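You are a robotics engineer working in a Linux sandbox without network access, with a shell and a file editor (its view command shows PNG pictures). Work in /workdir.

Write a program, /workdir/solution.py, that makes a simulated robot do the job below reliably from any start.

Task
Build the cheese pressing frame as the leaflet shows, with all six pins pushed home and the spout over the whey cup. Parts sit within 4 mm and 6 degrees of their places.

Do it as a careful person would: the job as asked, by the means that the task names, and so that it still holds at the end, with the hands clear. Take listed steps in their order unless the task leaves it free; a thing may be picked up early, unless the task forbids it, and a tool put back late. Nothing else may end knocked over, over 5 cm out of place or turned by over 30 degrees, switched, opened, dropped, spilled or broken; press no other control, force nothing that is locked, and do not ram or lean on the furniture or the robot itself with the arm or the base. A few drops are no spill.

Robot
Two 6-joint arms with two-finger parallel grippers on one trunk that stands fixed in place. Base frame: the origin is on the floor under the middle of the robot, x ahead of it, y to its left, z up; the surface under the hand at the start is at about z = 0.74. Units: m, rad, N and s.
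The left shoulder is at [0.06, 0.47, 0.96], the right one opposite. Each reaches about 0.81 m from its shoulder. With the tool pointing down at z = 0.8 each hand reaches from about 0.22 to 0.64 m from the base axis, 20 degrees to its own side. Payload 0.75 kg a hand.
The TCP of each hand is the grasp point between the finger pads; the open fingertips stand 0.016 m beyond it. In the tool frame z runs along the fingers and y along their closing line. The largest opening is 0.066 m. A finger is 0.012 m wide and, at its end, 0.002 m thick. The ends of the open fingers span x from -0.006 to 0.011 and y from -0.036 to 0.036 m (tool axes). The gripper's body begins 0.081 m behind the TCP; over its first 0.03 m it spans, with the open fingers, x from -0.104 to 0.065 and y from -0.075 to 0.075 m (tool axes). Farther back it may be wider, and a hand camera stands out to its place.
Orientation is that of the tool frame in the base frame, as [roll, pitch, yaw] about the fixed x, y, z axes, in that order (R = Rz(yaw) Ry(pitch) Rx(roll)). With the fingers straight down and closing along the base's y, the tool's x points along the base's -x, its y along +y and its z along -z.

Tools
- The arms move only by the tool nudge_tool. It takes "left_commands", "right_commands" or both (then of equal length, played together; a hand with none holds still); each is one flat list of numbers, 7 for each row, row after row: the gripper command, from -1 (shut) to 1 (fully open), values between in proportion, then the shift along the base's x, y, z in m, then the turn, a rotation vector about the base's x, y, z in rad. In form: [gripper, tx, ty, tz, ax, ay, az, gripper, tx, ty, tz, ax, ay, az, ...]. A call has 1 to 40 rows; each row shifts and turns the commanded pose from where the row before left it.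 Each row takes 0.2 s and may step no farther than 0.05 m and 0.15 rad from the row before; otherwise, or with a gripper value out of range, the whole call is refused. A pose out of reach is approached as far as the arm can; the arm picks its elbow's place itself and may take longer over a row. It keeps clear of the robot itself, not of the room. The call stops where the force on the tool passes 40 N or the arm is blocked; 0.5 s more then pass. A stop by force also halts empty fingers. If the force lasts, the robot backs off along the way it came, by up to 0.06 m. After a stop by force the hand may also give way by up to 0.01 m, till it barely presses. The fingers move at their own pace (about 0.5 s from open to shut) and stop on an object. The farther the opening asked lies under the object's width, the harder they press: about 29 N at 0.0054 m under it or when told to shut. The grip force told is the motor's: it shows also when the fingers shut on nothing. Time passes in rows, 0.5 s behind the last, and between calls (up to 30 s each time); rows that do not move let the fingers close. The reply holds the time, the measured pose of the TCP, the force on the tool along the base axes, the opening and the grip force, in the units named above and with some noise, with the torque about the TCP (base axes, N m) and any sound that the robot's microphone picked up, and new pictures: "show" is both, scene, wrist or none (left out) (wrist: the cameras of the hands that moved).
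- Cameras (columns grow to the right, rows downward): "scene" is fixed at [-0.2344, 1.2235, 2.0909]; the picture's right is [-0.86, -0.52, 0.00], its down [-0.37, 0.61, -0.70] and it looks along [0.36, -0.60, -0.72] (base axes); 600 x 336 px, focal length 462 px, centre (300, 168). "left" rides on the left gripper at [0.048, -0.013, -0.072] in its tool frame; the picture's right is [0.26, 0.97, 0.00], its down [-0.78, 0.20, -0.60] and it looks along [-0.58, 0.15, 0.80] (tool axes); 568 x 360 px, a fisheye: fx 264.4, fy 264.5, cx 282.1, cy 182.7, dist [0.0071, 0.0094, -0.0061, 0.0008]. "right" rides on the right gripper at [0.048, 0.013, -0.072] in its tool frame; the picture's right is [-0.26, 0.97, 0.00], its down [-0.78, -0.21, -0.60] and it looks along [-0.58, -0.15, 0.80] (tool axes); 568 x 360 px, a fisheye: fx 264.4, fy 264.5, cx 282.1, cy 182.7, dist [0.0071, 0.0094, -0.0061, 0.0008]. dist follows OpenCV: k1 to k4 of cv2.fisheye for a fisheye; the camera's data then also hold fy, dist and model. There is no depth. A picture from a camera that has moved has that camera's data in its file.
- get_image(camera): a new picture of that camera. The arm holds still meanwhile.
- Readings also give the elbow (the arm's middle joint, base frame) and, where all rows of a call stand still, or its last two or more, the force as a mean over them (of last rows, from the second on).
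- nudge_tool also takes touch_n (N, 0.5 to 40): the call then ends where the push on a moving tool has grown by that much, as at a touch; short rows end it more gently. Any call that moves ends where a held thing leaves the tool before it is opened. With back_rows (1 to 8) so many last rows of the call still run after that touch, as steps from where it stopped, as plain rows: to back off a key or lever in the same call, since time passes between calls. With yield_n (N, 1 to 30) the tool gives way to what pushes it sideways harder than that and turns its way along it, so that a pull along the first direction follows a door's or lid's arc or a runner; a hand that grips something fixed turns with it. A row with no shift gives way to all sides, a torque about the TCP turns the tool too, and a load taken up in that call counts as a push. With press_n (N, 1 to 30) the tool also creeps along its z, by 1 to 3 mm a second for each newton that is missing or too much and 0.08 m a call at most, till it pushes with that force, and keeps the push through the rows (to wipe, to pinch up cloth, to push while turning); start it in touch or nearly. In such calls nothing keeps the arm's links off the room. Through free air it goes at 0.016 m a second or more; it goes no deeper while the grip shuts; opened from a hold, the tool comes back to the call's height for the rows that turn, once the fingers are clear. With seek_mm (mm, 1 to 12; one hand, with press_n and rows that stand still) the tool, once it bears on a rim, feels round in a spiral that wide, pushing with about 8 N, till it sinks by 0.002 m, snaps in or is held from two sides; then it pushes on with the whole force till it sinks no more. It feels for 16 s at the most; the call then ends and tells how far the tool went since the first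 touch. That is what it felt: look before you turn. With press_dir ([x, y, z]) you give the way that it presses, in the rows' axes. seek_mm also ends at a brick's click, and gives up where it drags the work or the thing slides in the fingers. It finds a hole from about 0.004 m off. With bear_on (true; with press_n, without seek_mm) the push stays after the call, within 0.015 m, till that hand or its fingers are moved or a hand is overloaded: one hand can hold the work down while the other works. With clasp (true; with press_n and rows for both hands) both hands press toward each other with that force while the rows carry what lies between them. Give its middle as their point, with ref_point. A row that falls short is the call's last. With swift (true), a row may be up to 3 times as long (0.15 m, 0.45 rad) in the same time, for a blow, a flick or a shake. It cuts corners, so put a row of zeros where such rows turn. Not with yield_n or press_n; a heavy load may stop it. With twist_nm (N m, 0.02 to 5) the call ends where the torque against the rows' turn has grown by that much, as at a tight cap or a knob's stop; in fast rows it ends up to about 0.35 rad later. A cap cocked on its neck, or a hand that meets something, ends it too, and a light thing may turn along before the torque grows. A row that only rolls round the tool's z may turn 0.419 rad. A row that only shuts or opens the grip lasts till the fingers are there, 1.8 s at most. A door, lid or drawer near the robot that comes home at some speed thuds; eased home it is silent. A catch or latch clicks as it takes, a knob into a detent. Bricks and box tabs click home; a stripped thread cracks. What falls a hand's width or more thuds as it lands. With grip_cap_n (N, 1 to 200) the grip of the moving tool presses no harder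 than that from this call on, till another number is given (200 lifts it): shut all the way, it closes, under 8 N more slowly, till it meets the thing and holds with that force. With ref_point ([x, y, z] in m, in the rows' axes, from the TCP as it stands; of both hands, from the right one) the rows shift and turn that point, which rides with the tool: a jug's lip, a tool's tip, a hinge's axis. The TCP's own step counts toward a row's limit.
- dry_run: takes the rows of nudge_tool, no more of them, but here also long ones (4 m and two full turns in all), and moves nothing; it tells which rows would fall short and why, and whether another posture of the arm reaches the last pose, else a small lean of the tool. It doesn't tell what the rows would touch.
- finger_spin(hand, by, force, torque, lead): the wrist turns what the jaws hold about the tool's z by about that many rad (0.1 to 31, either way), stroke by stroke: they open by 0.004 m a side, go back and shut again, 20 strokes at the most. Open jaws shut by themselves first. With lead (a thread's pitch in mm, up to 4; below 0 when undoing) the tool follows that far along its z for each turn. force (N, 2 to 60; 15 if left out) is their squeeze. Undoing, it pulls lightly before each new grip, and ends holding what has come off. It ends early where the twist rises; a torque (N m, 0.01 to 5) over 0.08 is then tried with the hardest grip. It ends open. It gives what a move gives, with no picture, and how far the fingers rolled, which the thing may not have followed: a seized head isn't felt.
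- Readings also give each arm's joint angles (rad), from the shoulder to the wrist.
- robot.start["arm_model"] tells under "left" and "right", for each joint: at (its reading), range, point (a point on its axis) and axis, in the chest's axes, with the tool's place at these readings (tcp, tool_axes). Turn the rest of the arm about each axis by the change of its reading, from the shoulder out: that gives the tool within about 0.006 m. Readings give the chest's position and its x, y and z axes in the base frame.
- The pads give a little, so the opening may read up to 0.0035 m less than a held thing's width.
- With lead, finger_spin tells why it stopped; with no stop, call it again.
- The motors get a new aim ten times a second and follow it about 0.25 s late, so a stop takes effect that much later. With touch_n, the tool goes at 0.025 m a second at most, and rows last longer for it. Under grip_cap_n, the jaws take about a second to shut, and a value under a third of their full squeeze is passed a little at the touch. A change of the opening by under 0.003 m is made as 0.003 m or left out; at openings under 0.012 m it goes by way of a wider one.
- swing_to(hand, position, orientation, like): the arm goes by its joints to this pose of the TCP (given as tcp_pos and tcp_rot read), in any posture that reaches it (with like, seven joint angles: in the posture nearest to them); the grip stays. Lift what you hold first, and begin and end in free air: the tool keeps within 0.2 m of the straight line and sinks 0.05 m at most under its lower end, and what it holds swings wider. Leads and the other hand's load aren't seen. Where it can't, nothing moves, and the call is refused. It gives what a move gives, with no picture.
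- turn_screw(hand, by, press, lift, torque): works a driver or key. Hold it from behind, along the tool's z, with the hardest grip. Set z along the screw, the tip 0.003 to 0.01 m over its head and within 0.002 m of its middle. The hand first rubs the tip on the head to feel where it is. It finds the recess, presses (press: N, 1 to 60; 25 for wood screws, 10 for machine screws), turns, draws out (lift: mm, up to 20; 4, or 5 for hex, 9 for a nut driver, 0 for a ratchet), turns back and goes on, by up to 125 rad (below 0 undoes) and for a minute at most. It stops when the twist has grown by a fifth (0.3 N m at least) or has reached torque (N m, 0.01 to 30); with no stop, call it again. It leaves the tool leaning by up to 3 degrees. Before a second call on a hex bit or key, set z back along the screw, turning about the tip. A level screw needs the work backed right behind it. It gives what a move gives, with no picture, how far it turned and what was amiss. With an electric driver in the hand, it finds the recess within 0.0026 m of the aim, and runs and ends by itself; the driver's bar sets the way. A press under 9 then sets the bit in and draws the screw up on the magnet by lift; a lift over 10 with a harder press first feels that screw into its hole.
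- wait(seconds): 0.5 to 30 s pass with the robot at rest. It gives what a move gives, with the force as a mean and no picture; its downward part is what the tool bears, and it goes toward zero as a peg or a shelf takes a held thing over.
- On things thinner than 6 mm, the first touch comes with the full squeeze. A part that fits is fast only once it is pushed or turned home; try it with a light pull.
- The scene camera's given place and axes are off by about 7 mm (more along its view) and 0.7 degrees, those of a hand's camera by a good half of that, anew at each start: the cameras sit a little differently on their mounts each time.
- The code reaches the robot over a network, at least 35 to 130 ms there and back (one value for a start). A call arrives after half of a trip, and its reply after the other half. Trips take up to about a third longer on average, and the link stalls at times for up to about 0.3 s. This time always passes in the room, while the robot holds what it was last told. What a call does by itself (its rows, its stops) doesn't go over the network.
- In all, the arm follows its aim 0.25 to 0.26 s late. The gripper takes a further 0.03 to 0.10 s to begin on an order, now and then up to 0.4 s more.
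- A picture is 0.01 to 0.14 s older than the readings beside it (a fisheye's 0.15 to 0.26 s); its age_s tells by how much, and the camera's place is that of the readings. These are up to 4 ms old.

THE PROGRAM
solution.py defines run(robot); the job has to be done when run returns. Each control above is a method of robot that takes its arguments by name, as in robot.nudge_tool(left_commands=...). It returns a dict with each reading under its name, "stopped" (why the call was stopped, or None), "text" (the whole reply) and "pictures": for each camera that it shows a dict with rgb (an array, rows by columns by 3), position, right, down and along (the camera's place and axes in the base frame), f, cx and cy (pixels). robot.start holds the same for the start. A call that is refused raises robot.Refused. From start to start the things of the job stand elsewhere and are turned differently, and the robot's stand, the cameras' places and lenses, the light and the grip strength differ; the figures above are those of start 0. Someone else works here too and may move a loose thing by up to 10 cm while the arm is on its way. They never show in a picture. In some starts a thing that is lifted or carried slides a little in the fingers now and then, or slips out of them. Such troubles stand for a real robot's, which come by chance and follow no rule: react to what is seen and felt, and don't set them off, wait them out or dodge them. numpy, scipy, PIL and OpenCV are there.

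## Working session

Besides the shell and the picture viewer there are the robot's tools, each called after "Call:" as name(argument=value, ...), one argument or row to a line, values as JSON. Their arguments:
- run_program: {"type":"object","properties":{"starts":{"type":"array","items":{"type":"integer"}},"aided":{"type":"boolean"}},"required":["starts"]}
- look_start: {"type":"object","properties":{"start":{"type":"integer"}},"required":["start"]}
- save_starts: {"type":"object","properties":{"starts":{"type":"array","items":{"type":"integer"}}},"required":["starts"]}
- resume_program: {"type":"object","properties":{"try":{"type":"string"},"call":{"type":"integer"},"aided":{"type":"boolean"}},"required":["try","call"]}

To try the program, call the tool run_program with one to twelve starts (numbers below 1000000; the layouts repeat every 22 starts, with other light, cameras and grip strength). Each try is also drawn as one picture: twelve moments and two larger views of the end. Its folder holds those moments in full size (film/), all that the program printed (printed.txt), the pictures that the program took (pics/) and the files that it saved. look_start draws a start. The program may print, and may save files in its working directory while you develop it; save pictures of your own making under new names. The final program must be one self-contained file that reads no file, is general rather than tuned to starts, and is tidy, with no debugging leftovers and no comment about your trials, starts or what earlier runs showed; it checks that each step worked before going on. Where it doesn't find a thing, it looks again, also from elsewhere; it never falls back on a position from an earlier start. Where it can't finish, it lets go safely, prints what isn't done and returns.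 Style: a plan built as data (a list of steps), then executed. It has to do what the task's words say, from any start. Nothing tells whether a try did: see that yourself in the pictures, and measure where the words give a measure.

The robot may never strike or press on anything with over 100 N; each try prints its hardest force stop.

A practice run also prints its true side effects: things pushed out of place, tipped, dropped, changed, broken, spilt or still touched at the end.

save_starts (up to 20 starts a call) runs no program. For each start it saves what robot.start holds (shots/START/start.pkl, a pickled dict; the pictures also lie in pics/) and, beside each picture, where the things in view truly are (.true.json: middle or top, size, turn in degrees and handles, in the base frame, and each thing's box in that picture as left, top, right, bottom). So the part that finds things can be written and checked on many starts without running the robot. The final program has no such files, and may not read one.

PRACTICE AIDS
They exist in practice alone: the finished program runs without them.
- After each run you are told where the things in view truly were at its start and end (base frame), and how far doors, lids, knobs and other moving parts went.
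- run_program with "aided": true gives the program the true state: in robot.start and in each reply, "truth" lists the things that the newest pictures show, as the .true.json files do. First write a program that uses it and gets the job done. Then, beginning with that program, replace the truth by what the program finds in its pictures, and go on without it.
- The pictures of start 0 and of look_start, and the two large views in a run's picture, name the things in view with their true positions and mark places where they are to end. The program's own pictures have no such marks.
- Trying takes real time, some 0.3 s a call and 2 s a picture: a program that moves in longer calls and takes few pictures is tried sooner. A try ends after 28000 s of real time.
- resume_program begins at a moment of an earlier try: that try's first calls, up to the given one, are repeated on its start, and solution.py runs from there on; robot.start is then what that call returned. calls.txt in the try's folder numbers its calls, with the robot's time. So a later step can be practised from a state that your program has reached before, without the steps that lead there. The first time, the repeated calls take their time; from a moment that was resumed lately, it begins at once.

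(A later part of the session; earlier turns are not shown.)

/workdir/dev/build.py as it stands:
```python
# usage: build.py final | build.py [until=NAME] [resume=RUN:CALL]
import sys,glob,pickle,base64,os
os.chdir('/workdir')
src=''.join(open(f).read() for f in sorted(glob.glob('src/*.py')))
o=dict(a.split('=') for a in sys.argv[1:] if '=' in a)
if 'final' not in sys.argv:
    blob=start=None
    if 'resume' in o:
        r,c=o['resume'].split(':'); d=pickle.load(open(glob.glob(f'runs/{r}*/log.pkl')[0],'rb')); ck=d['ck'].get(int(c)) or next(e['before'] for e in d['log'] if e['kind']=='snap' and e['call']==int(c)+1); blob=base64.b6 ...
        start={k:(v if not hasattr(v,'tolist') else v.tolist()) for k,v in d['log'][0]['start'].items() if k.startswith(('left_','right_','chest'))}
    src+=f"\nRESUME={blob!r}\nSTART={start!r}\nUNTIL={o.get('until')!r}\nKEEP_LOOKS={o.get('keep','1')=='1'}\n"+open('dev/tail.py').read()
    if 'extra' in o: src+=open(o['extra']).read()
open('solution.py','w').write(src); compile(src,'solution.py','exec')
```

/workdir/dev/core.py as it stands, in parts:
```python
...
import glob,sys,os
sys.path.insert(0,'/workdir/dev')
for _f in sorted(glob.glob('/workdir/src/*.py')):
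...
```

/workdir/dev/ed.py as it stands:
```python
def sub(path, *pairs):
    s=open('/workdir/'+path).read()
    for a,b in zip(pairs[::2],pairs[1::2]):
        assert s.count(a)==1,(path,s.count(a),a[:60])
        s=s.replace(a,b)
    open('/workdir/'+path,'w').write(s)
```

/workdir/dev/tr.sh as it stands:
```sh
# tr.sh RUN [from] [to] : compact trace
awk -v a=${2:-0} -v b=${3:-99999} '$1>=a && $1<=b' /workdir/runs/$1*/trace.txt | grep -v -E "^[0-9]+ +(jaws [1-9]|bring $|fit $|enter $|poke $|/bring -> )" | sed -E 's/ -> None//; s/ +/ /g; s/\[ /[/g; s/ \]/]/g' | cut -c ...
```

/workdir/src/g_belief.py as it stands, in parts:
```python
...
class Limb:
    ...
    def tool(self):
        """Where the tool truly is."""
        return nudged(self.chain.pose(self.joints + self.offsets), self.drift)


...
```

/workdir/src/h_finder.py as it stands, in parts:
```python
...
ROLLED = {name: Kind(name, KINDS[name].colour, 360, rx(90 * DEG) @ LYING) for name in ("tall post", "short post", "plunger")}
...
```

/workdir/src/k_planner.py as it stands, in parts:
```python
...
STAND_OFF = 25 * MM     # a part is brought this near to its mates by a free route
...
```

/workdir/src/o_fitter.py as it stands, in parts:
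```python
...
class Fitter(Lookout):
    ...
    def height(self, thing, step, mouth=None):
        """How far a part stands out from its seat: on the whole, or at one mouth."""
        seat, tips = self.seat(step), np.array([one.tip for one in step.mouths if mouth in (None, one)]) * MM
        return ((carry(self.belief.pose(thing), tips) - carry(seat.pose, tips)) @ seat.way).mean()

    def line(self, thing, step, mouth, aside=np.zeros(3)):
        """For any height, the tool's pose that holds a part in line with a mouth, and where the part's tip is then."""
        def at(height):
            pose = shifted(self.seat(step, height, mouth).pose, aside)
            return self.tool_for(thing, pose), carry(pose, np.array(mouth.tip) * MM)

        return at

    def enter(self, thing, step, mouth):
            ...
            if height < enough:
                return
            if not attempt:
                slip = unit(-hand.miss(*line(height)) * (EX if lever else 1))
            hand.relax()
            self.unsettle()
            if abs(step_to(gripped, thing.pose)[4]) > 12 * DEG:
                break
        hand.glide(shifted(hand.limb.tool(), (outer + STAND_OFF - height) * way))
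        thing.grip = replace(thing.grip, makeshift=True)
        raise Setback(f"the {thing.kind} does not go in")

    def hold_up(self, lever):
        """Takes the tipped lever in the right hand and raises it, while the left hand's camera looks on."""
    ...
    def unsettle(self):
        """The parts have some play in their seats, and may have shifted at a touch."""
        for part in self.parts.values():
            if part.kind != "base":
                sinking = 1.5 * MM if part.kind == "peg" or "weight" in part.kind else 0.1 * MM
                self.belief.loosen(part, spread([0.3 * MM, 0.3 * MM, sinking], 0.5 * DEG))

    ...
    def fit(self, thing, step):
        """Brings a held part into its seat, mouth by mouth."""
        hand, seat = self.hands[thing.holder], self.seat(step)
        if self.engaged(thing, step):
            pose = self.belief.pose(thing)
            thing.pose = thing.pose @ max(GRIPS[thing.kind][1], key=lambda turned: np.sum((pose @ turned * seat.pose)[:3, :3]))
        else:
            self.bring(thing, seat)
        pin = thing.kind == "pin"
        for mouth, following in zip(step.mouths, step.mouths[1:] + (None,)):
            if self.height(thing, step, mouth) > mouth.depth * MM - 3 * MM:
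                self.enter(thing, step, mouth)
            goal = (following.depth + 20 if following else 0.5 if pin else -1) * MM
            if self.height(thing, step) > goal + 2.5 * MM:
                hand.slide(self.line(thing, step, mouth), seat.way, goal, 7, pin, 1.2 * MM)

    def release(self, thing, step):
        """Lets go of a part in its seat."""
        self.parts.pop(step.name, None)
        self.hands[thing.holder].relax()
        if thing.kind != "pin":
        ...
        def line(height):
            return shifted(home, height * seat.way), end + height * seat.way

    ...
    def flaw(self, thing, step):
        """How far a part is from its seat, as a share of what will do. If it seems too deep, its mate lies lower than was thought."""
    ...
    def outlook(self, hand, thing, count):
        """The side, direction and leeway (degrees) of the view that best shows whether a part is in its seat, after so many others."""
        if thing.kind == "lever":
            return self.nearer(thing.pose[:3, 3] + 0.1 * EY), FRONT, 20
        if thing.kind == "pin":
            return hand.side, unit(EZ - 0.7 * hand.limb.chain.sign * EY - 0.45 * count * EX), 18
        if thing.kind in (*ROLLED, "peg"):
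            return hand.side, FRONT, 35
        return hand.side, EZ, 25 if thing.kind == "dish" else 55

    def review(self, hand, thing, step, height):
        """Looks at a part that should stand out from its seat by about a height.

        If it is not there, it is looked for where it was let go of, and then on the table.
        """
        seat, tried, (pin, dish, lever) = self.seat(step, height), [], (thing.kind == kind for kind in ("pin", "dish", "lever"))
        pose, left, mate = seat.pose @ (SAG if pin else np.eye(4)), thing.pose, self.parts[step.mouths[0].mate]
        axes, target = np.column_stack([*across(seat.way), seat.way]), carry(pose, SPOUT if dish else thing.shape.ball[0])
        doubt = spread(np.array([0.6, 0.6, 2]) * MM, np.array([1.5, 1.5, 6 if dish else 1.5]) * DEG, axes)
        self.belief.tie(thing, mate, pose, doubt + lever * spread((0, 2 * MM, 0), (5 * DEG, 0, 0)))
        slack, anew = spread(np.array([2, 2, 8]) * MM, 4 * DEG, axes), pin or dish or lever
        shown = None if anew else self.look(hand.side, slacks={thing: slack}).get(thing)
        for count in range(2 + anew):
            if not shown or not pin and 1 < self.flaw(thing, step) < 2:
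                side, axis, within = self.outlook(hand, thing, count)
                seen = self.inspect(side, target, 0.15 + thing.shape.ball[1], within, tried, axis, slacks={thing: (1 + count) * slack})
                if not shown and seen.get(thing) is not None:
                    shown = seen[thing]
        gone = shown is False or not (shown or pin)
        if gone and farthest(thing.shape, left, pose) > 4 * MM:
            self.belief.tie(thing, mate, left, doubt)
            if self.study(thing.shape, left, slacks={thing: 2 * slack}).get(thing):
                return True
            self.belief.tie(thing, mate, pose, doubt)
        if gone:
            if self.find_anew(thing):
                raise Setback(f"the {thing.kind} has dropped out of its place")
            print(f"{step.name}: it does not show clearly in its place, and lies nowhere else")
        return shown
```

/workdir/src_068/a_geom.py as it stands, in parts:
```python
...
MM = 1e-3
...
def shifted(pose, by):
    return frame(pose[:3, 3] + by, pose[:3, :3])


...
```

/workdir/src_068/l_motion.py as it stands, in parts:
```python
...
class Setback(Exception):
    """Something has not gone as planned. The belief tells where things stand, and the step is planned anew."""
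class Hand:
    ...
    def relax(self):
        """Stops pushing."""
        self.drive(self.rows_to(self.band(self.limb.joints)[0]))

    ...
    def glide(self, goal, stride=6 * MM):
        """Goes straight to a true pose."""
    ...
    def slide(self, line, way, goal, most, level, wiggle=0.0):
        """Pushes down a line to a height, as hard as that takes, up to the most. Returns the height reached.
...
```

View /workdir/v/a.png

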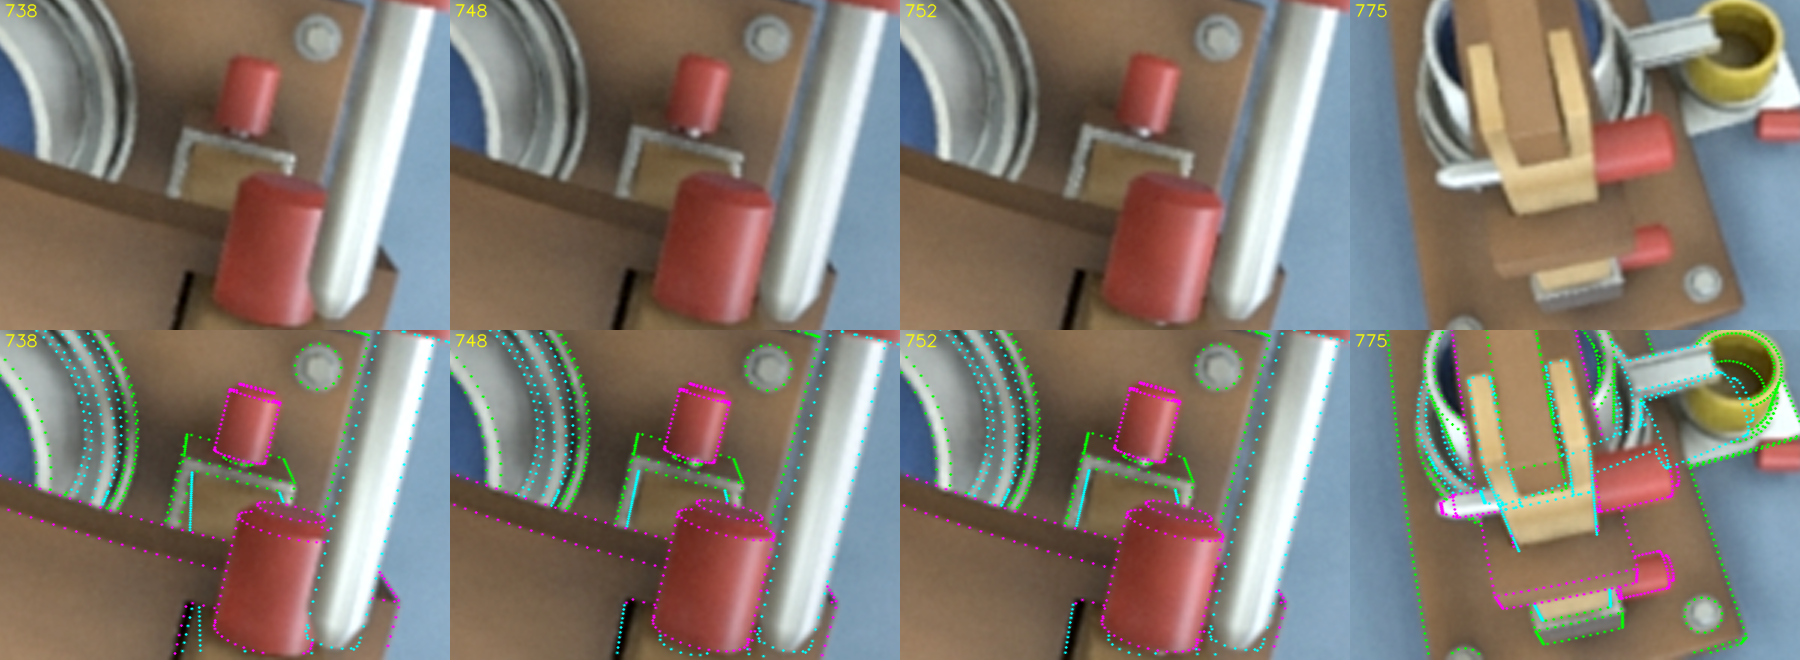

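```bash
cd /workdir && cat > /tmp/e3.py <<'EOF'
import sys; sys.path.insert(0,'/workdir/dev')
from ed import sub
sub('src/o_fitter.py', '''                break
        hand.glide(shifted(hand.limb.tool(), (outer + STAND_OFF - height) * way))
        thing.grip = replace(thing.grip, makeshift=True)
        raise Setback(f"the {thing.kind} does not go in")
''', '''                break
        self.back_out(thing, step, height)

    def back_out(self, thing, step, height):
        """Draws out a part that sticks at a height. It may have shifted in the jaws, so it will be taken anew."""
        hand, seat = self.hands[thing.holder], self.seat(step)
        hand.glide(shifted(hand.limb.tool(), (seat.depth + STAND_OFF - height) * seat.way))
        thing.grip = replace(thing.grip, makeshift=True)
        raise Setback(f"the {thing.kind} does not go in")
''', '''                hand.slide(self.line(thing, step, mouth), seat.way, goal, 7, pin, 1.2 * MM)
''', '''                hand.slide(self.line(thing, step, mouth), seat.way, goal, 7, pin, 1.2 * MM)
        if pin and self.height(thing, step) > 22 * MM:      # it would drop out if it were let go
            hand.relax()
            self.unsettle()
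            self.back_out(thing, step, self.height(thing, step))
''', '''        if thing.kind in (*ROLLED, "peg"):
''', '''        if thing.kind in (*ROLLED, "peg") or "weight" in thing.kind:
''', '''not pin and 1 < self.flaw(thing, step) < 2:''', '''not pin and self.flaw(thing, step) > 1:''')
EOF
python /tmp/e3.py; grep -n "makeshift" src/*.py | cut -c1-170; grep -n "STAND_OFF =" src/*.py; sed -n 160,304p src/k_planner.py
```

```text
src/g_belief.py:225:        shaken = spread(np.array([0.5, 3, 0.5]) * MM, np.array([12 if grip.makeshift else 4, 1.2, 4]) * DEG)
src/g_belief.py:230:        firm = (0 if grip.makeshift else 1) / ((4 if thing.kind == "dish" else 1.2) * DEG) ** 2
src/i_grips.py:7:    """A way to hold a part. A makeshift one is only good for setting the part down elsewhere."""
src/i_grips.py:12:    makeshift: bool = False
src/i_grips.py:15:def grips_at(point, closing, down, width, below, tilts, cost=0.0, skew=0, makeshift=False):
src/i_grips.py:30:                   makeshift or skew != 0)
src/i_grips.py:51:def beam_grips(places, width, height, makeshift=False):
src/i_grips.py:54:        yield from grips_at((0, y, height / 2), EX, -EZ, width, below, either_way(LEANS), cost, makeshift=makeshift)
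src/i_grips.py:64:        yield from grips_at((0, -150.2, 10.3), closing, -EZ, 32, 8.1, either_way({22: 0.1, 37: 0.35, 50: 0.8}), 1.2, makeshift=True)
src/i_grips.py:90:        yield from grips_at((-10.8, 0, 5.8), EX, -EZ, 21.6, 2 + 4 * abs(np.sin(tilt * DEG)), {tilt: cost}, 1.2, makeshift=True)
src/i_grips.py:92:            yield from grips_at((x, 0, 0), EY, -EZ, 6, 3, {tilt: cost}, x / 20, makeshift=True)
src/k_planner.py:209:        return self.serve(seat, False, {side: [grip for grip in grips[side] if not grip.makeshift] for side in SIDES})
src/o_fitter.py:41:        return max(thing.grip.width - 4.5 * MM, 1 * MM) < gap < thing.grip.width + (7 if thing.grip.makeshift else 3) * MM
src/o_fitter.py:66:            if np.linalg.norm(hand.miss(goal, carry(goal, grip.pad))) > (1.2 if grip.makeshift else 1.8) * MM:
src/o_fitter.py:146:        hand, thing.pose, thing.grip = self.use(thing.holder), inverse(thing.grip.tool), replace(thing.grip, makeshift=True)
src/o_fitter.py:228:        thing.grip = replace(thing.grip, makeshift=True)
src/p_workshop.py:168:                    thing.grip = replace(thing.grip, width=hand.limb.gap + 1 * MM, makeshift=True)
src/k_planner.py:34:STAND_OFF = 25 * MM     # a part is brought this near to its mates by a free route
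def easiest(served):
    """The best of the holds of both arms, or None."""
    return min((hold for side in served for hold in served[side].values()), key=lambda hold: hold.grip.cost + hold.cost, default=None)


def cheapest(first, second):
    """The cost of the best pair of holds with the same arm and grip, and the first of that pair."""
    pairs = [(grip.cost + hold.cost + second[side][grip].cost, hold)
             for side in first for grip, hold in first[side].items() if grip in second.get(side, ())]
    return min(pairs, key=lambda pair: pair[0], default=(np.inf, None))


class Planner:
    """Works out moves for one part. Things may be thought away, and ghosts (pairs of a side and a body) there once it is fitted."""

    def __init__(self, belief, thing, without=(), ghosts=(), berth=None):
        self.belief, self.thing, self.kind, self.berth = belief, thing, thing.kind, berth or Berth(thing.pose)
        self.scenes = {side: Scene(belief, side, (thing, *without), True, [body for whose, body in ghosts if whose == side])
                       for side in SIDES if belief.held(side) in (None, thing)}
        self.now = Planner(belief, thing, without, (), berth) if ghosts else self
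        self.grips = [grip for grip in usable_grips(self.kind) if abs((thing.lie.resting @ grip.tool)[2, 1]) < 0.5]

    def serve(self, berth, taking, among=None):
        return {side: holds(scene, self.kind, berth, list(among.get(side, ())) if among else self.grips, taking)
                for side, scene in self.scenes.items()}

    def picks(self):
        if self.thing.holder:
            grip = replace(self.thing.grip, tool=inverse(self.thing.pose), cost=0.0)
            return {self.thing.holder: {grip: Hold(0.0, self.thing.holder, grip, np.eye(4), grip.width)}}
        served = self.serve(self.berth, True)
        for miss in self.thing.misses:
            for grip, hold in served.get(miss.side, {}).items():
                hold.cost += 0.3 * (grip.width == miss.grip.width) + 0.4 * (grip is miss.grip)
        return served

    def ease(self):
        """The cost of the easiest pick."""
        hold = easiest(self.picks)
        return hold.grip.cost + hold.cost if hold else np.inf

    def fittings(self, seat):
        """The holds that can bring the part into a seat. There are none while a loose thing lies in its way."""
        scene = next(iter(self.scenes.values()))
        swept = carry(seat.pose, part_skin(self.kind)) + np.linspace(0, seat.depth + STAND_OFF, 8)[:, None, None] * seat.way
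        if scene.distances(swept, [body for thing, body in scene.things.items() if thing not in seat.mates]).min() < 1.5 * MM:
            return {}
        grips = {side: self.grips + list(self.picks.get(side, ())) * bool(self.thing.holder) for side in SIDES}
        return self.serve(seat, False, {side: [grip for grip in grips[side] if not grip.makeshift] for side in SIDES})

    def direct(self, fittings):
        cost, pick = cheapest(self.picks, fittings)
        return Move(cost, self.thing, pick)

    def relay(self, fittings=None, dislike=lambda places: 0):
        """The best move to a spot on the table, from which the part can then be fitted (if fittings are given)."""
        best = NO_MOVE
        for enough in (RELAY_COST + 1.5, POOR, POOR + 1):
            best = self.better_relay(best, fittings, dislike)
            if best.cost < enough:
                break
        return best

    def pass_on(self, side):
        """A move that at least brings the part well into the reach of an arm, or nearer to it."""
        def beyond(places):
            return np.maximum(np.linalg.norm((places - self.belief.limbs[side].chain.shoulder)[..., :2], axis=-1) - 0.63, 0)

        now = beyond(carry(self.belief.pose(self.thing) @ inverse(self.thing.lie.resting), np.zeros(3)))
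        move = self.relay(None, lambda places: np.where(beyond(places) > max(now - 0.015, 0), np.inf, 25 * beyond(places)))
        return replace(move, cost=move.cost + 2 * RELAY_COST)

    def better_relay(self, best, fittings, dislike):
        """Draws a new set of spots, and tries the most promising ones."""
        poses, room = free_spots(self.belief, self.thing, 12000)
        within, picks = np.ones(len(poses), bool), self.now.picks
        for served in filter(None, (picks, fittings)):
            shoulders = np.reshape([self.belief.limbs[side].chain.shoulder[:2] for side in served if served[side]], (-1, 2))
            within &= (np.linalg.norm(poses[:, None, :2, 3] - shoulders, axis=2) < 0.7).any(1)
        plain = RELAY_COST + 0.6 * np.clip(1 - room / (45 * MM), 0, 1) ** 2 + dislike(poses[:, :3, 3])
        within = np.flatnonzero(within & (plain < best.cost))[:900]
        if not len(within):
            return best
        poses, plain = poses[within], plain[within]
        bounds = plain + reach_costs(self.belief, self.kind, poses, picks)
        if fittings:
            bounds += reach_costs(self.belief, self.kind, poses, fittings)
        for tried, k in enumerate(np.argsort(bounds)[:40]):
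            if bounds[k] + 0.03 * tried >= best.cost:
                break
            spot = Berth(poses[k])
            cost, pick = cheapest(picks, self.now.serve(spot, False, picks))
            if fittings and np.isfinite(cost):
                cost += cheapest(self.serve(spot, True, fittings), fittings)[0]
            if cost + plain[k] < best.cost:
                best = Move(cost + plain[k], self.thing, pick, spot)
        return best


def prod(belief, pin, end, seat, run):
    """The arm and tool pose with which the shut fingertips best meet the end of a pin, coming some way along its axis."""
    tilt, swing, flip = (grid.ravel() * DEG for grid in np.meshgrid([15, 22, 30, 38, 46, 55], [-30, -15, 0, 15, 30], [0, 180]))
    tools = np.tile(np.eye(4), (len(tilt), 1, 1))
    tools[:, :3, :3] = rz(swing) @ ry(-tilt) @ DOWN @ rz(flip)
    corners = np.column_stack([np.where(flip, 8.1, -1.6), 0 * flip, 0 * flip + 16]) * MM
    tools[:, :3, 3] = end - np.einsum("nij,nj->ni", tools[:, :3, :3], corners)
    poses = np.array([[tool, shifted(tool, run * seat.way), backed(shifted(tool, 10 * MM * seat.way), 40 * MM)] for tool in tools])
    best = (np.inf, None, None)
    for side in SIDES:
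        if not belief.held(side):
            strain, joints = strains(belief.limbs[side], poses)
            room = np.minimum(*Scene(belief, side, (pin,), True).room(joints.reshape(-1, 6), 0.0)).reshape(strain.shape).min(1)
            cost = (strain.max(1) + np.where(room > 0, 1.2 * np.clip(1 - room / (8 * MM), 0, 1) ** 2, np.inf) + np.abs(tilt - 30 * DEG)
                    + np.abs(swing) + 0.3 * np.linalg.norm(joints[:, 0] - belief.limbs[side].joints, axis=1))
            if cost.min() < best[0]:
                best = cost.min(), side, tools[cost.argmin()]
    return best[1:]


def viewpoints(belief, side, target, distance, within, tried, axis):
    """Joint angles, best first, from which the camera sees a point clear of the fingers, from within some degrees of an axis."""
    limb, scene = belief.limbs[side], Scene(belief, side)
    sight = unit(limb.mount[:3, :3] @ [0, -0.36, 1])
    yaw, pitch, roll, far = (grid.ravel() for grid in np.meshgrid(
        np.arange(-180, 180, 15) * DEG, np.arange(-70, 51, 10) * DEG, np.array([-20, 0, 20]) * DEG, [0.85, 1, 1.2]))
    tools = np.tile(np.eye(4), (len(yaw), 1, 1))
    tools[:, :3, :3] = rz(yaw) @ ry(pitch) @ rx(roll) @ DOWN
    rays = tools[:, :3, :3] @ sight
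    eyes = target - rays * distance * far[:, None]
    tools[:, :3, 3] = eyes - tools[:, :3, :3] @ limb.mount[:3, 3]
    strain, joints = strains(limb, tools)
    cost = (strain + 0.2 * np.linalg.norm(joints - limb.joints, axis=1) + 1.5 * np.abs(np.log(far)) + 0.5 * np.abs(roll)
            + 4 * np.maximum(np.arccos(np.clip(-rays @ axis, -1, 1)) - within * DEG, 0))
    for eye in tried:
        cost += 2 * np.exp(-np.linalg.norm(eyes - eye, axis=1) / (0.35 * distance))
    order = np.argsort(cost)[:200]
    order = order[np.isfinite(cost[order])]
    if not len(order):
        return []
    room = np.minimum(*scene.room(joints[order], MAX_GAP, scene.load()))
    cost = np.where(room > 15 * MM, cost[order], np.inf)
    for body in list(scene.things.values()) + scene.fixtures + scene.other:
        into = inverse(body.pose)
        if body.shape.distance(carry(into, [target]))[0] > 12 * MM:
```

```bash
cd /workdir && python dev/build.py
```

```text
(no output)
```

Call:
run_program(
  starts=[54,55],
  aided=false,
)

```text
start 54: the program ran to its end; ended at 1849 s after 924 calls; force stops 0; side effects: none; picture: runs/074_start54/film.png
truly, at the start (base frame, m): tall post middle [0.655, 0.341, 0.753], turned 75.0 degrees; short post middle [0.57, 0.356, 0.753], turned 88.0 degrees; spouted dish middle [0.525, -0.183, 0.754], turned 0.0 degrees; baby cheese mould middle [0.329, -0.447, 0.77], turned 96.0 degrees; blue follower middle [0.25, 0.136, 0.755], turned -31.0 degrees; guide bar middle [0.421, 0.317, 0.749], turned -93.0 degrees; forked plunger middle [0.35, 0.479, 0.75], turned -87.0 degrees; press lever middle [0.55, 0.094, 0.751], turned -85.0 degrees; weight peg middle [0.512, -0.304, 0.78], turned -11.0 degrees; knobbed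 pin middle [0.277, 0.047, 0.748], turned -54.0 degrees; knobbed pin middle [0.397, -0.166, 0.748], turned -175.0 degrees; knobbed pin middle [0.401, -0.29, 0.748], turned -35.0 degrees; knobbed pin middle [0.573, -0.311, 0.748], turned 152.0 degrees; knobbed pin middle [0.496, -0.44, 0.748], turned -57.0 degrees; knobbed pin middle [0.414, -0.231, 0.748], turned 94.0 degrees; large iron weight middle [0.591, -0.439, 0.748], turned 62.0 degrees
truly, at the end (base frame, m): tall post middle [0.43, 0.133, 0.859], turned 90.0 degrees; short post middle [0.43, -0.036, 0.838], turned 90.0 degrees; spouted dish middle [0.412, 0.05, 0.775], turned -91.0 degrees; baby cheese mould middle [0.431, 0.05, 0.794], turned -154.0 degrees; blue follower middle [0.432, 0.05, 0.821], turned 33.0 degrees; guide bar middle [0.431, 0.048, 0.885], turned -90.0 degrees; forked plunger middle [0.431, 0.048, 0.895], turned 90.0 degrees; press lever middle [0.431, 0.012, 0.937], turned -90.0 degrees; weight peg middle [0.431, -0.107, 0.968], turned -5.0 degrees; knobbed pin middle [0.429, 0.046, 0.939], turned -88.0 degrees; knobbed pin middle [0.428, 0.133, 0.903], turned -90.0 degrees; knobbed pin middle [0.427, -0.037, 0.902], turned 88.0 degrees; knobbed pin middle [0.427, 0.13, 0.942], turned -90.0 degrees; knobbed pin middle [0.422, -0.036, 0.782], turned -91.0 degrees; knobbed pin middle [0.422, 0.136, 0.783], turned -90.0 degrees; large iron weight middle [0.43, -0.107, 0.954], turned 17.0 degrees
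left bar pin: the pin is not where it was
calls 924 pics 214 real 1964 s, in calls 1806 s; shortpost@44 tallpost@77 tallpost@99 rightsock@131 leftsocke@166 cup@199 dish@233 mould@270 follower@298 guidebar@331 rightbarp@378 leftbarpi@464 leftbarpi@469 leftbarpi@491 plunger@524 lever@556 pivotpin@601 pivotpin@626 pivotpin@645 plungerpi@688 plungerpi@710 peg@744 largeweig@774 middlingw@806 smallweig@840 recheck@871

start 55: the program ran to its end; ended at 1264 s after 721 calls; force stops 0; side effects: none; picture: runs/074_start55/film.png
truly, at the start (base frame, m): tall post middle [0.583, 0.375, 0.753], turned 78.0 degrees; short post middle [0.522, 0.37, 0.753], turned 90.0 degrees; spouted dish middle [0.561, -0.198, 0.754], turned 6.0 degrees; baby cheese mould middle [0.681, -0.279, 0.77], turned 107.0 degrees; blue follower middle [0.376, -0.14, 0.755], turned -164.0 degrees; guide bar middle [0.451, 0.373, 0.749], turned -88.0 degrees; forked plunger middle [0.315, 0.296, 0.75], turned -127.0 degrees; press lever middle [0.557, 0.125, 0.751], turned -67.0 degrees; weight peg middle [0.447, -0.447, 0.78], turned -175.0 degrees; knobbed pin middle [0.424, 0.178, 0.748], turned -96.0 degrees; knobbed pin middle [0.274, 0.023, 0.748], turned -134.0 degrees; knobbed pin middle [0.343, -0.018, 0.748], turned -149.0 degrees; knobbed pin middle [0.26, -0.405, 0.75], turned 32.0 degrees; knobbed pin middle [0.267, -0.343, 0.756], turned -104.0 degrees; knobbed pin middle [0.389, -0.362, 0.748], turned -123.0 degrees; large iron weight middle [0.497, -0.327, 0.748], turned -112.0 degrees
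truly, at the end (base frame, m): tall post middle [0.43, 0.135, 0.857], turned 90.0 degrees; short post middle [0.43, -0.035, 0.837], turned 91.0 degrees; spouted dish middle [0.413, 0.052, 0.775], turned -92.0 degrees; baby cheese mould middle [0.431, 0.051, 0.794], turned 105.0 degrees; blue follower middle [0.432, 0.05, 0.821], turned -117.0 degrees; guide bar middle [0.52, 0.426, 0.749], turned -109.0 degrees; forked plunger middle [0.315, 0.296, 0.75], turned -127.0 degrees; press lever middle [0.557, 0.125, 0.751], turned -67.0 degrees; weight peg middle [0.447, -0.447, 0.78], turned -175.0 degrees; knobbed pin middle [0.424, 0.178, 0.748], turned -96.0 degrees; knobbed pin middle [0.274, 0.023, 0.748], turned -134.0 degrees; knobbed pin middle [0.343, -0.018, 0.748], turned -149.0 degrees; knobbed pin middle [0.422, -0.035, 0.782], turned -91.0 degrees; knobbed pin middle [0.266, -0.346, 0.756], turned -104.0 degrees; knobbed pin middle [0.422, 0.136, 0.782], turned -88.0 degrees; large iron weight middle [0.497, -0.327, 0.748], turned -112.0 degrees
guide bar: the guide bar does not go in
guide bar: the guide bar does not go in
guide bar: the guide bar does not go in
guide bar: the guide bar does not go in
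guide bar: the guide bar does not go in
guide bar: the guide bar does not go in
guide bar: the guide bar does not go in
HOPELESS the guide bar could not be fitted
calls 721 pics 175 real 1358 s, in calls 1247 s; shortpost@58 tallpost@93 rightsock@126 leftsocke@160 cup@191 dish@225 mould@259 follower@287 guidebar@321 guidebar@365 guidebar@375 guidebar@433 guidebar@442 guidebar@486 guidebar@495 guidebar@539 guidebar@548 guidebar@593 guidebar@602 guidebar@645 guidebar@654 guidebar@711
```

```bash
cd /workdir; bash dev/tr.sh 074_start55 321 433 | cut -c1-150
```

```text
321 look l 11 dtool [-0.1 -0.1 0.1]
321 review -> True off[0.4 -0.9 1.2] rot[0.1 0.5 0.] h1.2
321 ==== STEP guide bar call 321
321 next_move guide bar -> move guide bar 0.1 
321 take guide bar left c0.0+0.1 w38 gap58 z[0 -21 -98] x[0 -98 21] at[0 27 18]
323 travel_to err[-2.4 -1. -0.5 -0.3 0.3 -0.1]
325 look l 2 dtool [0. -0.1 -0.3]
327 glide err[0. 0.5 1.3 0.2 0.1 -0.1]
328 look l 2 dtool [0.1 0.2 -0.2]
329 glide err[0.2 -0.1 -0. -0.1 -0.2 0.1]
330 steer err[-0.1 -0.4 0.6 -0.1 -0.2 -0.]
331 steer err[-0.7 0.2 -0.3 -0.1 -0.1 -0.]
332 jaws 0.0m 37.2
333 glide err[0.9 -0.2 -0.3 -0.1 -0.2 0.1]
334 look l 2 held:True dtool [0.2 0.2 -0.] dheld [0.2 0.1 0. -0.6 -0. -0.3]
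336 travel_to err[0.1 -0.3 1.5 -0.6 -0.6 -0.1]
337 look l 10 held:True dtool [-0.4 0.1 0.4] dheld [-0. 0. 0.1 -0. -0.1 -0.]
338 glide err[0.1 0.4 -0.8 0.2 0.3 0.1]
339 look l 8 held:True dtool [-0.1 -0.1 0.3] dheld [-0.1 -0. -0.1 -0. 0.1 -0.]
340 glide err[-0.6 0.3 -1.4 0.4 0.5 0.1]
341 look l 10 held:True dtool [0. 0.4 0.4] dheld [0. 0. 0. -0.1 -0. -0.]
342 steer err[1.9 -0.4 -1. -0.1 0.1 0.]
343 steer err[-0.5 0.2 -0.5 -0.1 0.1 0.1]
344 steer err[0.2 -0.5 -2.3 -0.1 0.1 -0.1]
344 dip 
345 steer err[-0.3 -0.4 0.1 -0.1 0.2 -0.]
346 steer err[-0.2 -0.6 0.8 -0.1 0.2 -0.]
347 steer err[-0. -0.5 1.8 -0.2 0.2 -0.1]
348 steer err[-0.1 -0.4 1. -0.2 0.1 -0.]
349 look l 9 held:True dtool [-0.3 -0.4 0.3] dheld [-2. 0. 2.6 -0. -8.8 0.]
351 glide err[0. 0.4 3.1 0.1 -0.4 0.1]
352 look l 10 held:True dtool [0.1 -0.3 -0.1] dheld [-0.2 0. 0.4 -0. -0.9 0.]
353 glide err[0.8 0.6 -2.4 0. 0.1 0.3]
354 look l 10 held:True dtool [-0.6 -0.1 0.1] dheld [-0. -0. -0.2 -0. 0.1 -0.]
355 steer err[0.2 -1.1 0.9 0.4 -0.2 0.1]
356 steer err[-0.6 0.9 -0.8 0.5 -0.2 0.]
357 steer err[0.1 -0.3 -1.2 0.5 -0.1 -0.1]
357 dip 
358 steer err[0.3 -0.5 1.1 0.4 -0.2 -0.1]
359 steer err[0.6 -1. 3. 0.3 -0.3 0.]
360 steer err[0.2 -0.3 1.7 0.3 -0.2 0.]
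361 steer err[0.2 -0.5 1.5 0.2 -0.3 0.]
362 look l 10 held:True dtool [0.4 0.1 0.4] dheld [-2.1 0. 1.8 -0.1 -7.2 -0.]
364 glide err[0.3 -0.5 2.6 -0.2 0. -0.]
364 /enter !! Setback('the guide bar does not go in')
364 /fit !! Setback('the guide bar does not go in')
364 SETBACK the guide bar does not go in
365 jaws 0.0m 37.2
365 ==== STEP guide bar call 365
365 next_move guide bar -> move guide bar 1.7 via [48. 41.5 74.] 
365 put guide bar [48. 41.5 74.]
368 travel_to err[0.6 -1.8 0.4 -0.2 -0.2 0.1]
369 look l 1 held:True dtool [-0. 0. -0.] dheld [0. 0. 0.2 0. -0.5 0.]
370 glide err[-0.5 0.8 -0.8 0.1 0.3 -0.4]
371 push 0.7N err[0.9 -0.1 0.3 0.1 0.1 0.3]
374 glide err[0.1 -1.7 2.1 0.1 -0.3 0.2]
375 look l 1 dtool [-0. 0. 0.1]
375 ==== STEP guide bar call 375
375 next_move guide bar -> move guide bar 0.1 
375 take guide bar left c0.0+0.1 w38 gap58 z[0 -21 -98] x[0 -98 21] at[0 27 18]
376 travel_to err[0.9 1. 0.7 0.1 -0.3 0.2]
378 look l 5 dtool [0.1 -0.2 -0.]
380 glide err[-1.2 0.2 -1.5 -0.2 0.3 -0.1]
381 look l 2 dtool [0.1 0.1 -0.1]
382 glide err[3.1 0. 1. -0.2 -0.3 0.1]
383 steer err[-1.2 -0.1 -1.7 -0.3 -0.7 -0.]
384 steer err[-1.7 0. 0.4 -0. -0.3 -0.1]
385 jaws 0.0m 37.2
386 glide err[0.5 1.3 0.8 0.2 -0.1 0.2]
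387 look l 1 held:True dtool [-0. 0. 0.] dheld [-0. 0.2 0.1 -0. 0.1 0.5]
389 travel_to err[0.5 0.7 0. 0.1 0.1 0.5]
390 look l 10 held:True dtool [-0.5 -0.3 0.4] dheld [-0.2 0. 0. -0.1 -0. -0.1]
391 glide err[1.4 -0.2 2.1 -0.1 -0.3 -0.2]
392 look l 9 held:True dtool [0.1 0.1 0.2] dheld [-0.1 -0.1 -0.1 0.2 0.1 0.]
393 glide err[-0.6 0.6 -1.6 0.2 -0.1 0.2]
394 look l 10 held:True dtool [-0.1 -0.4 0.] dheld [0.1 0. -0. -0. 0. -0.]
395 steer err[1. -1.3 -0.1 -0.3 -0.7 -0.1]
396 steer err[-0.2 0.1 0.4 -0.3 -0.7 -0.1]
397 steer err[-0.7 0.5 -1.7 -0.2 -0.6 -0.2]
398 steer err[0.8 0.6 -3.8 -0.2 -0.6 -0.2]
399 steer err[0.9 0.4 -2.1 0.1 -0.3 -0.1]
400 steer err[-0.1 -0.8 0.1 0.1 -0.2 -0.]
400 dip 
401 steer err[-0.3 -0.3 0.3 0.2 -0.2 -0.1]
402 steer err[-0.5 0.1 -0.4 0.2 -0.1 -0.2]
403 steer err[-0.7 0.1 -1.1 0.2 -0.1 -0.2]
404 look l 11 held:True dtool [0. 0.1 0.1] dheld [-0.8 -0.1 1.2 -0.1 -3.8 -0.2]
406 glide err[-1.5 0. 0.5 -0.2 0.4 0.1]
407 look l 10 held:True dtool [0.1 0. 0.4] dheld [-0. 0. 0. -0.1 0. 0.]
408 glide err[0.8 0.2 -1.3 0.2 0. 0.1]
409 look l 10 held:True dtool [-0.2 -0. -0.] dheld [0. 0. 0.1 -0.1 -0.1 -0.]
410 steer err[0.8 -0.1 -0.7 -0.1 0. -0.1]
411 steer err[-0.4 -0.2 0.5 -0.2 -0. -0.2]
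412 steer err[0.1 0. 0.6 -0.2 -0.1 -0.3]
412 dip 
413 steer err[0.5 -0.5 -0.7 -0.3 -0.1 -0.3]
414 steer err[0.2 -0.7 -0.2 -0.4 -0.1 -0.3]
415 steer err[0.2 -0.7 2.1 -0.4 -0. -0.3]
416 steer err[0.1 -0.7 3. -0.2 0.1 -0.3]
417 steer err[0.4 -0.8 2.5 -0.1 0.3 -0.3]
418 look l 11 held:True dtool [0. -0.2 -0.1] dheld [-1.7 -0.2 1.8 0.1 -6.4 -0.3]
420 glide err[-0.8 1.1 1.4 -0.2 -0.4 0.]
421 look l 13 held:True dtool [-0.4 -0.1 -0.5] dheld [-0. 0. 0. -0.1 -0.2 -0.1]
422 glide err[0.3 -0.8 -2.2 0.3 -0.1 0.2]
423 look l 10 held:True dtool [0.2 -0.3 0.7] dheld [-0. 0. 0. -0.1 -0. -0.1]
424 steer err[0.9 -0.6 1.8 0.4 0.4 0.8]
425 steer err[1.3 -0.7 2.2 0.1 0.1 0.7]
426 steer err[-0.2 0.5 -0.9 0.3 0.4 0.7]
426 dip 
427 steer err[0.1 0.2 0.5 0.2 0.2 0.9]
428 steer err[0.2 0.3 0.5 0.1 0.1 0.9]
429 steer err[-0.3 -0.2 -0.4 -0. -0. 0.9]
430 look l 12 held:True dtool [-0. 0.2 -0.4] dheld [-1.4 0. 1.3 -0. -4.5 -0.1]
432 glide err[-0.4 0.6 1.3 0. 0.1 0.1]
432 /enter !! Setback('the guide bar does not go in')
432 /fit !! Setback('the guide bar does not go in')
432 SETBACK the guide bar does not go in
433 jaws 0.0m 37.2
433 ==== STEP guide bar call 433
433 next_move guide bar -> move guide bar 1.7 via [46. 45. 74.] 
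433 put guide bar [46. 45. 74.]
```

View /workdir/runs/074_start55/film.png

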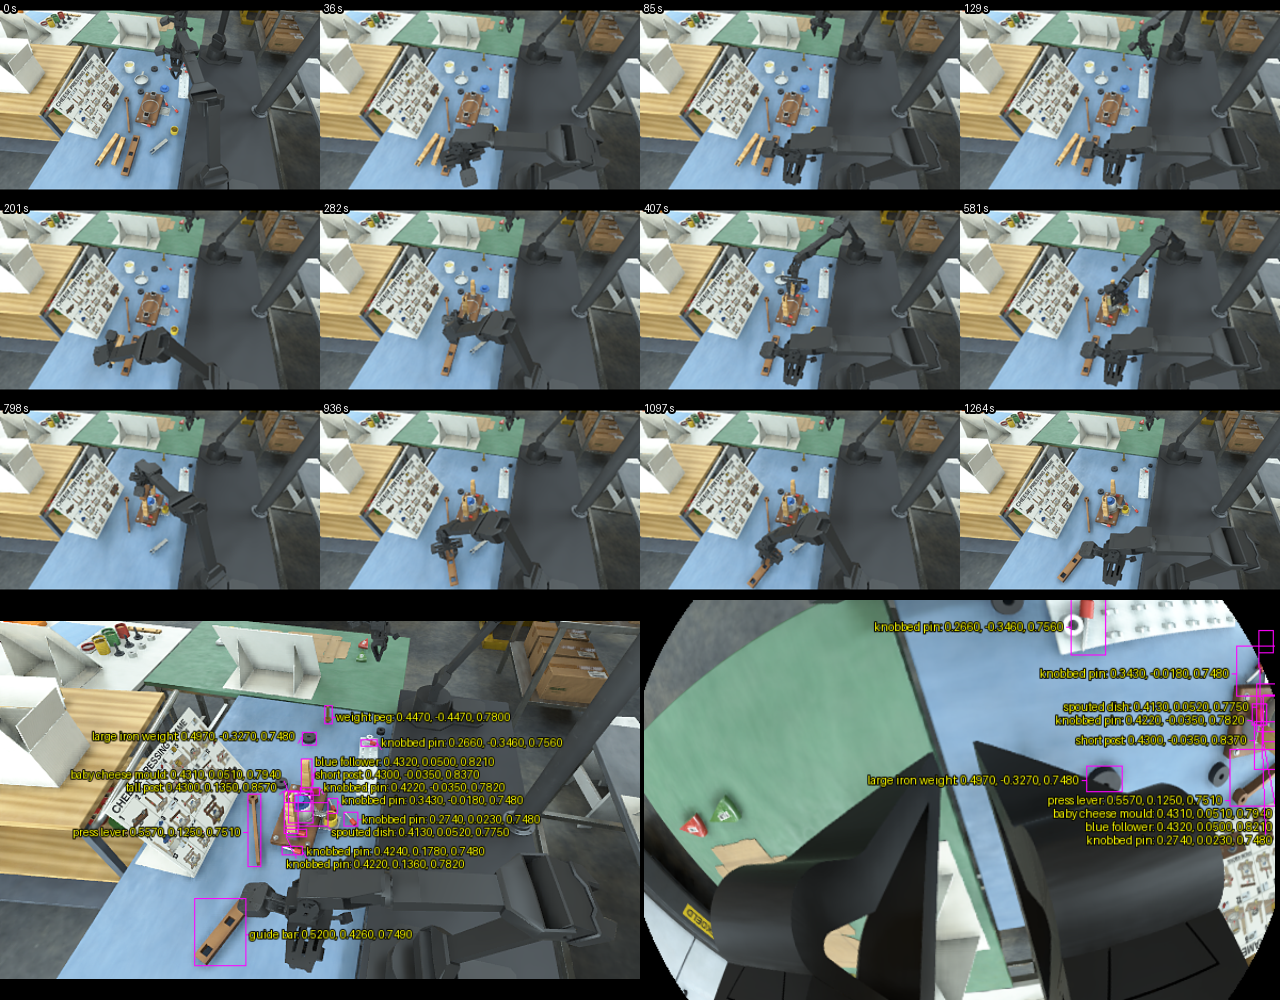

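```bash
cd /workdir && python dev/lg.py 074_start55 339 341 349 354 both f="tall post:0,0,0.19" w=170,140 s=3 c=4; grep -n -B1 -A14 "def post" src/e_parts.py | head -70; grep -n -i "guide bar" src/e_parts.py
```

```text
33-
34:def post_shape(tall):
35-    shape = Shape()
36-    for x, y, _ in shape.square(12.3, 12.3, 0.2):
37-        shape.line((x, y, 0), (x * 1.05, y * 1.05, 12))
38-        shape.line((x * 1.05, y * 1.05, 12), (x * 1.05, y * 1.05, 114.8))
39-    shape.square(12.9, 12.9, 114.8)
40-    shape.solid(12.3, 12.3, 0, 12)
41-    shape.solid(12.9, 12.9, 12, 114.8)
42-    holes(shape, 12.9, 22)
43-    holes(shape, 10.6, 142.2)
44-    shape.box(10.6, 10.6, 114.8, 168.5 if tall else 151.6)
45-    if tall:
46-        fork(shape, 10.6, 168.5, 194.6, 180.6)
47-    else:
48-        shape.square(10.1, 10.1, 154.8)
154:    "tall post": post_shape(True), "short post": post_shape(False), "guide bar": bar_shape(),
```

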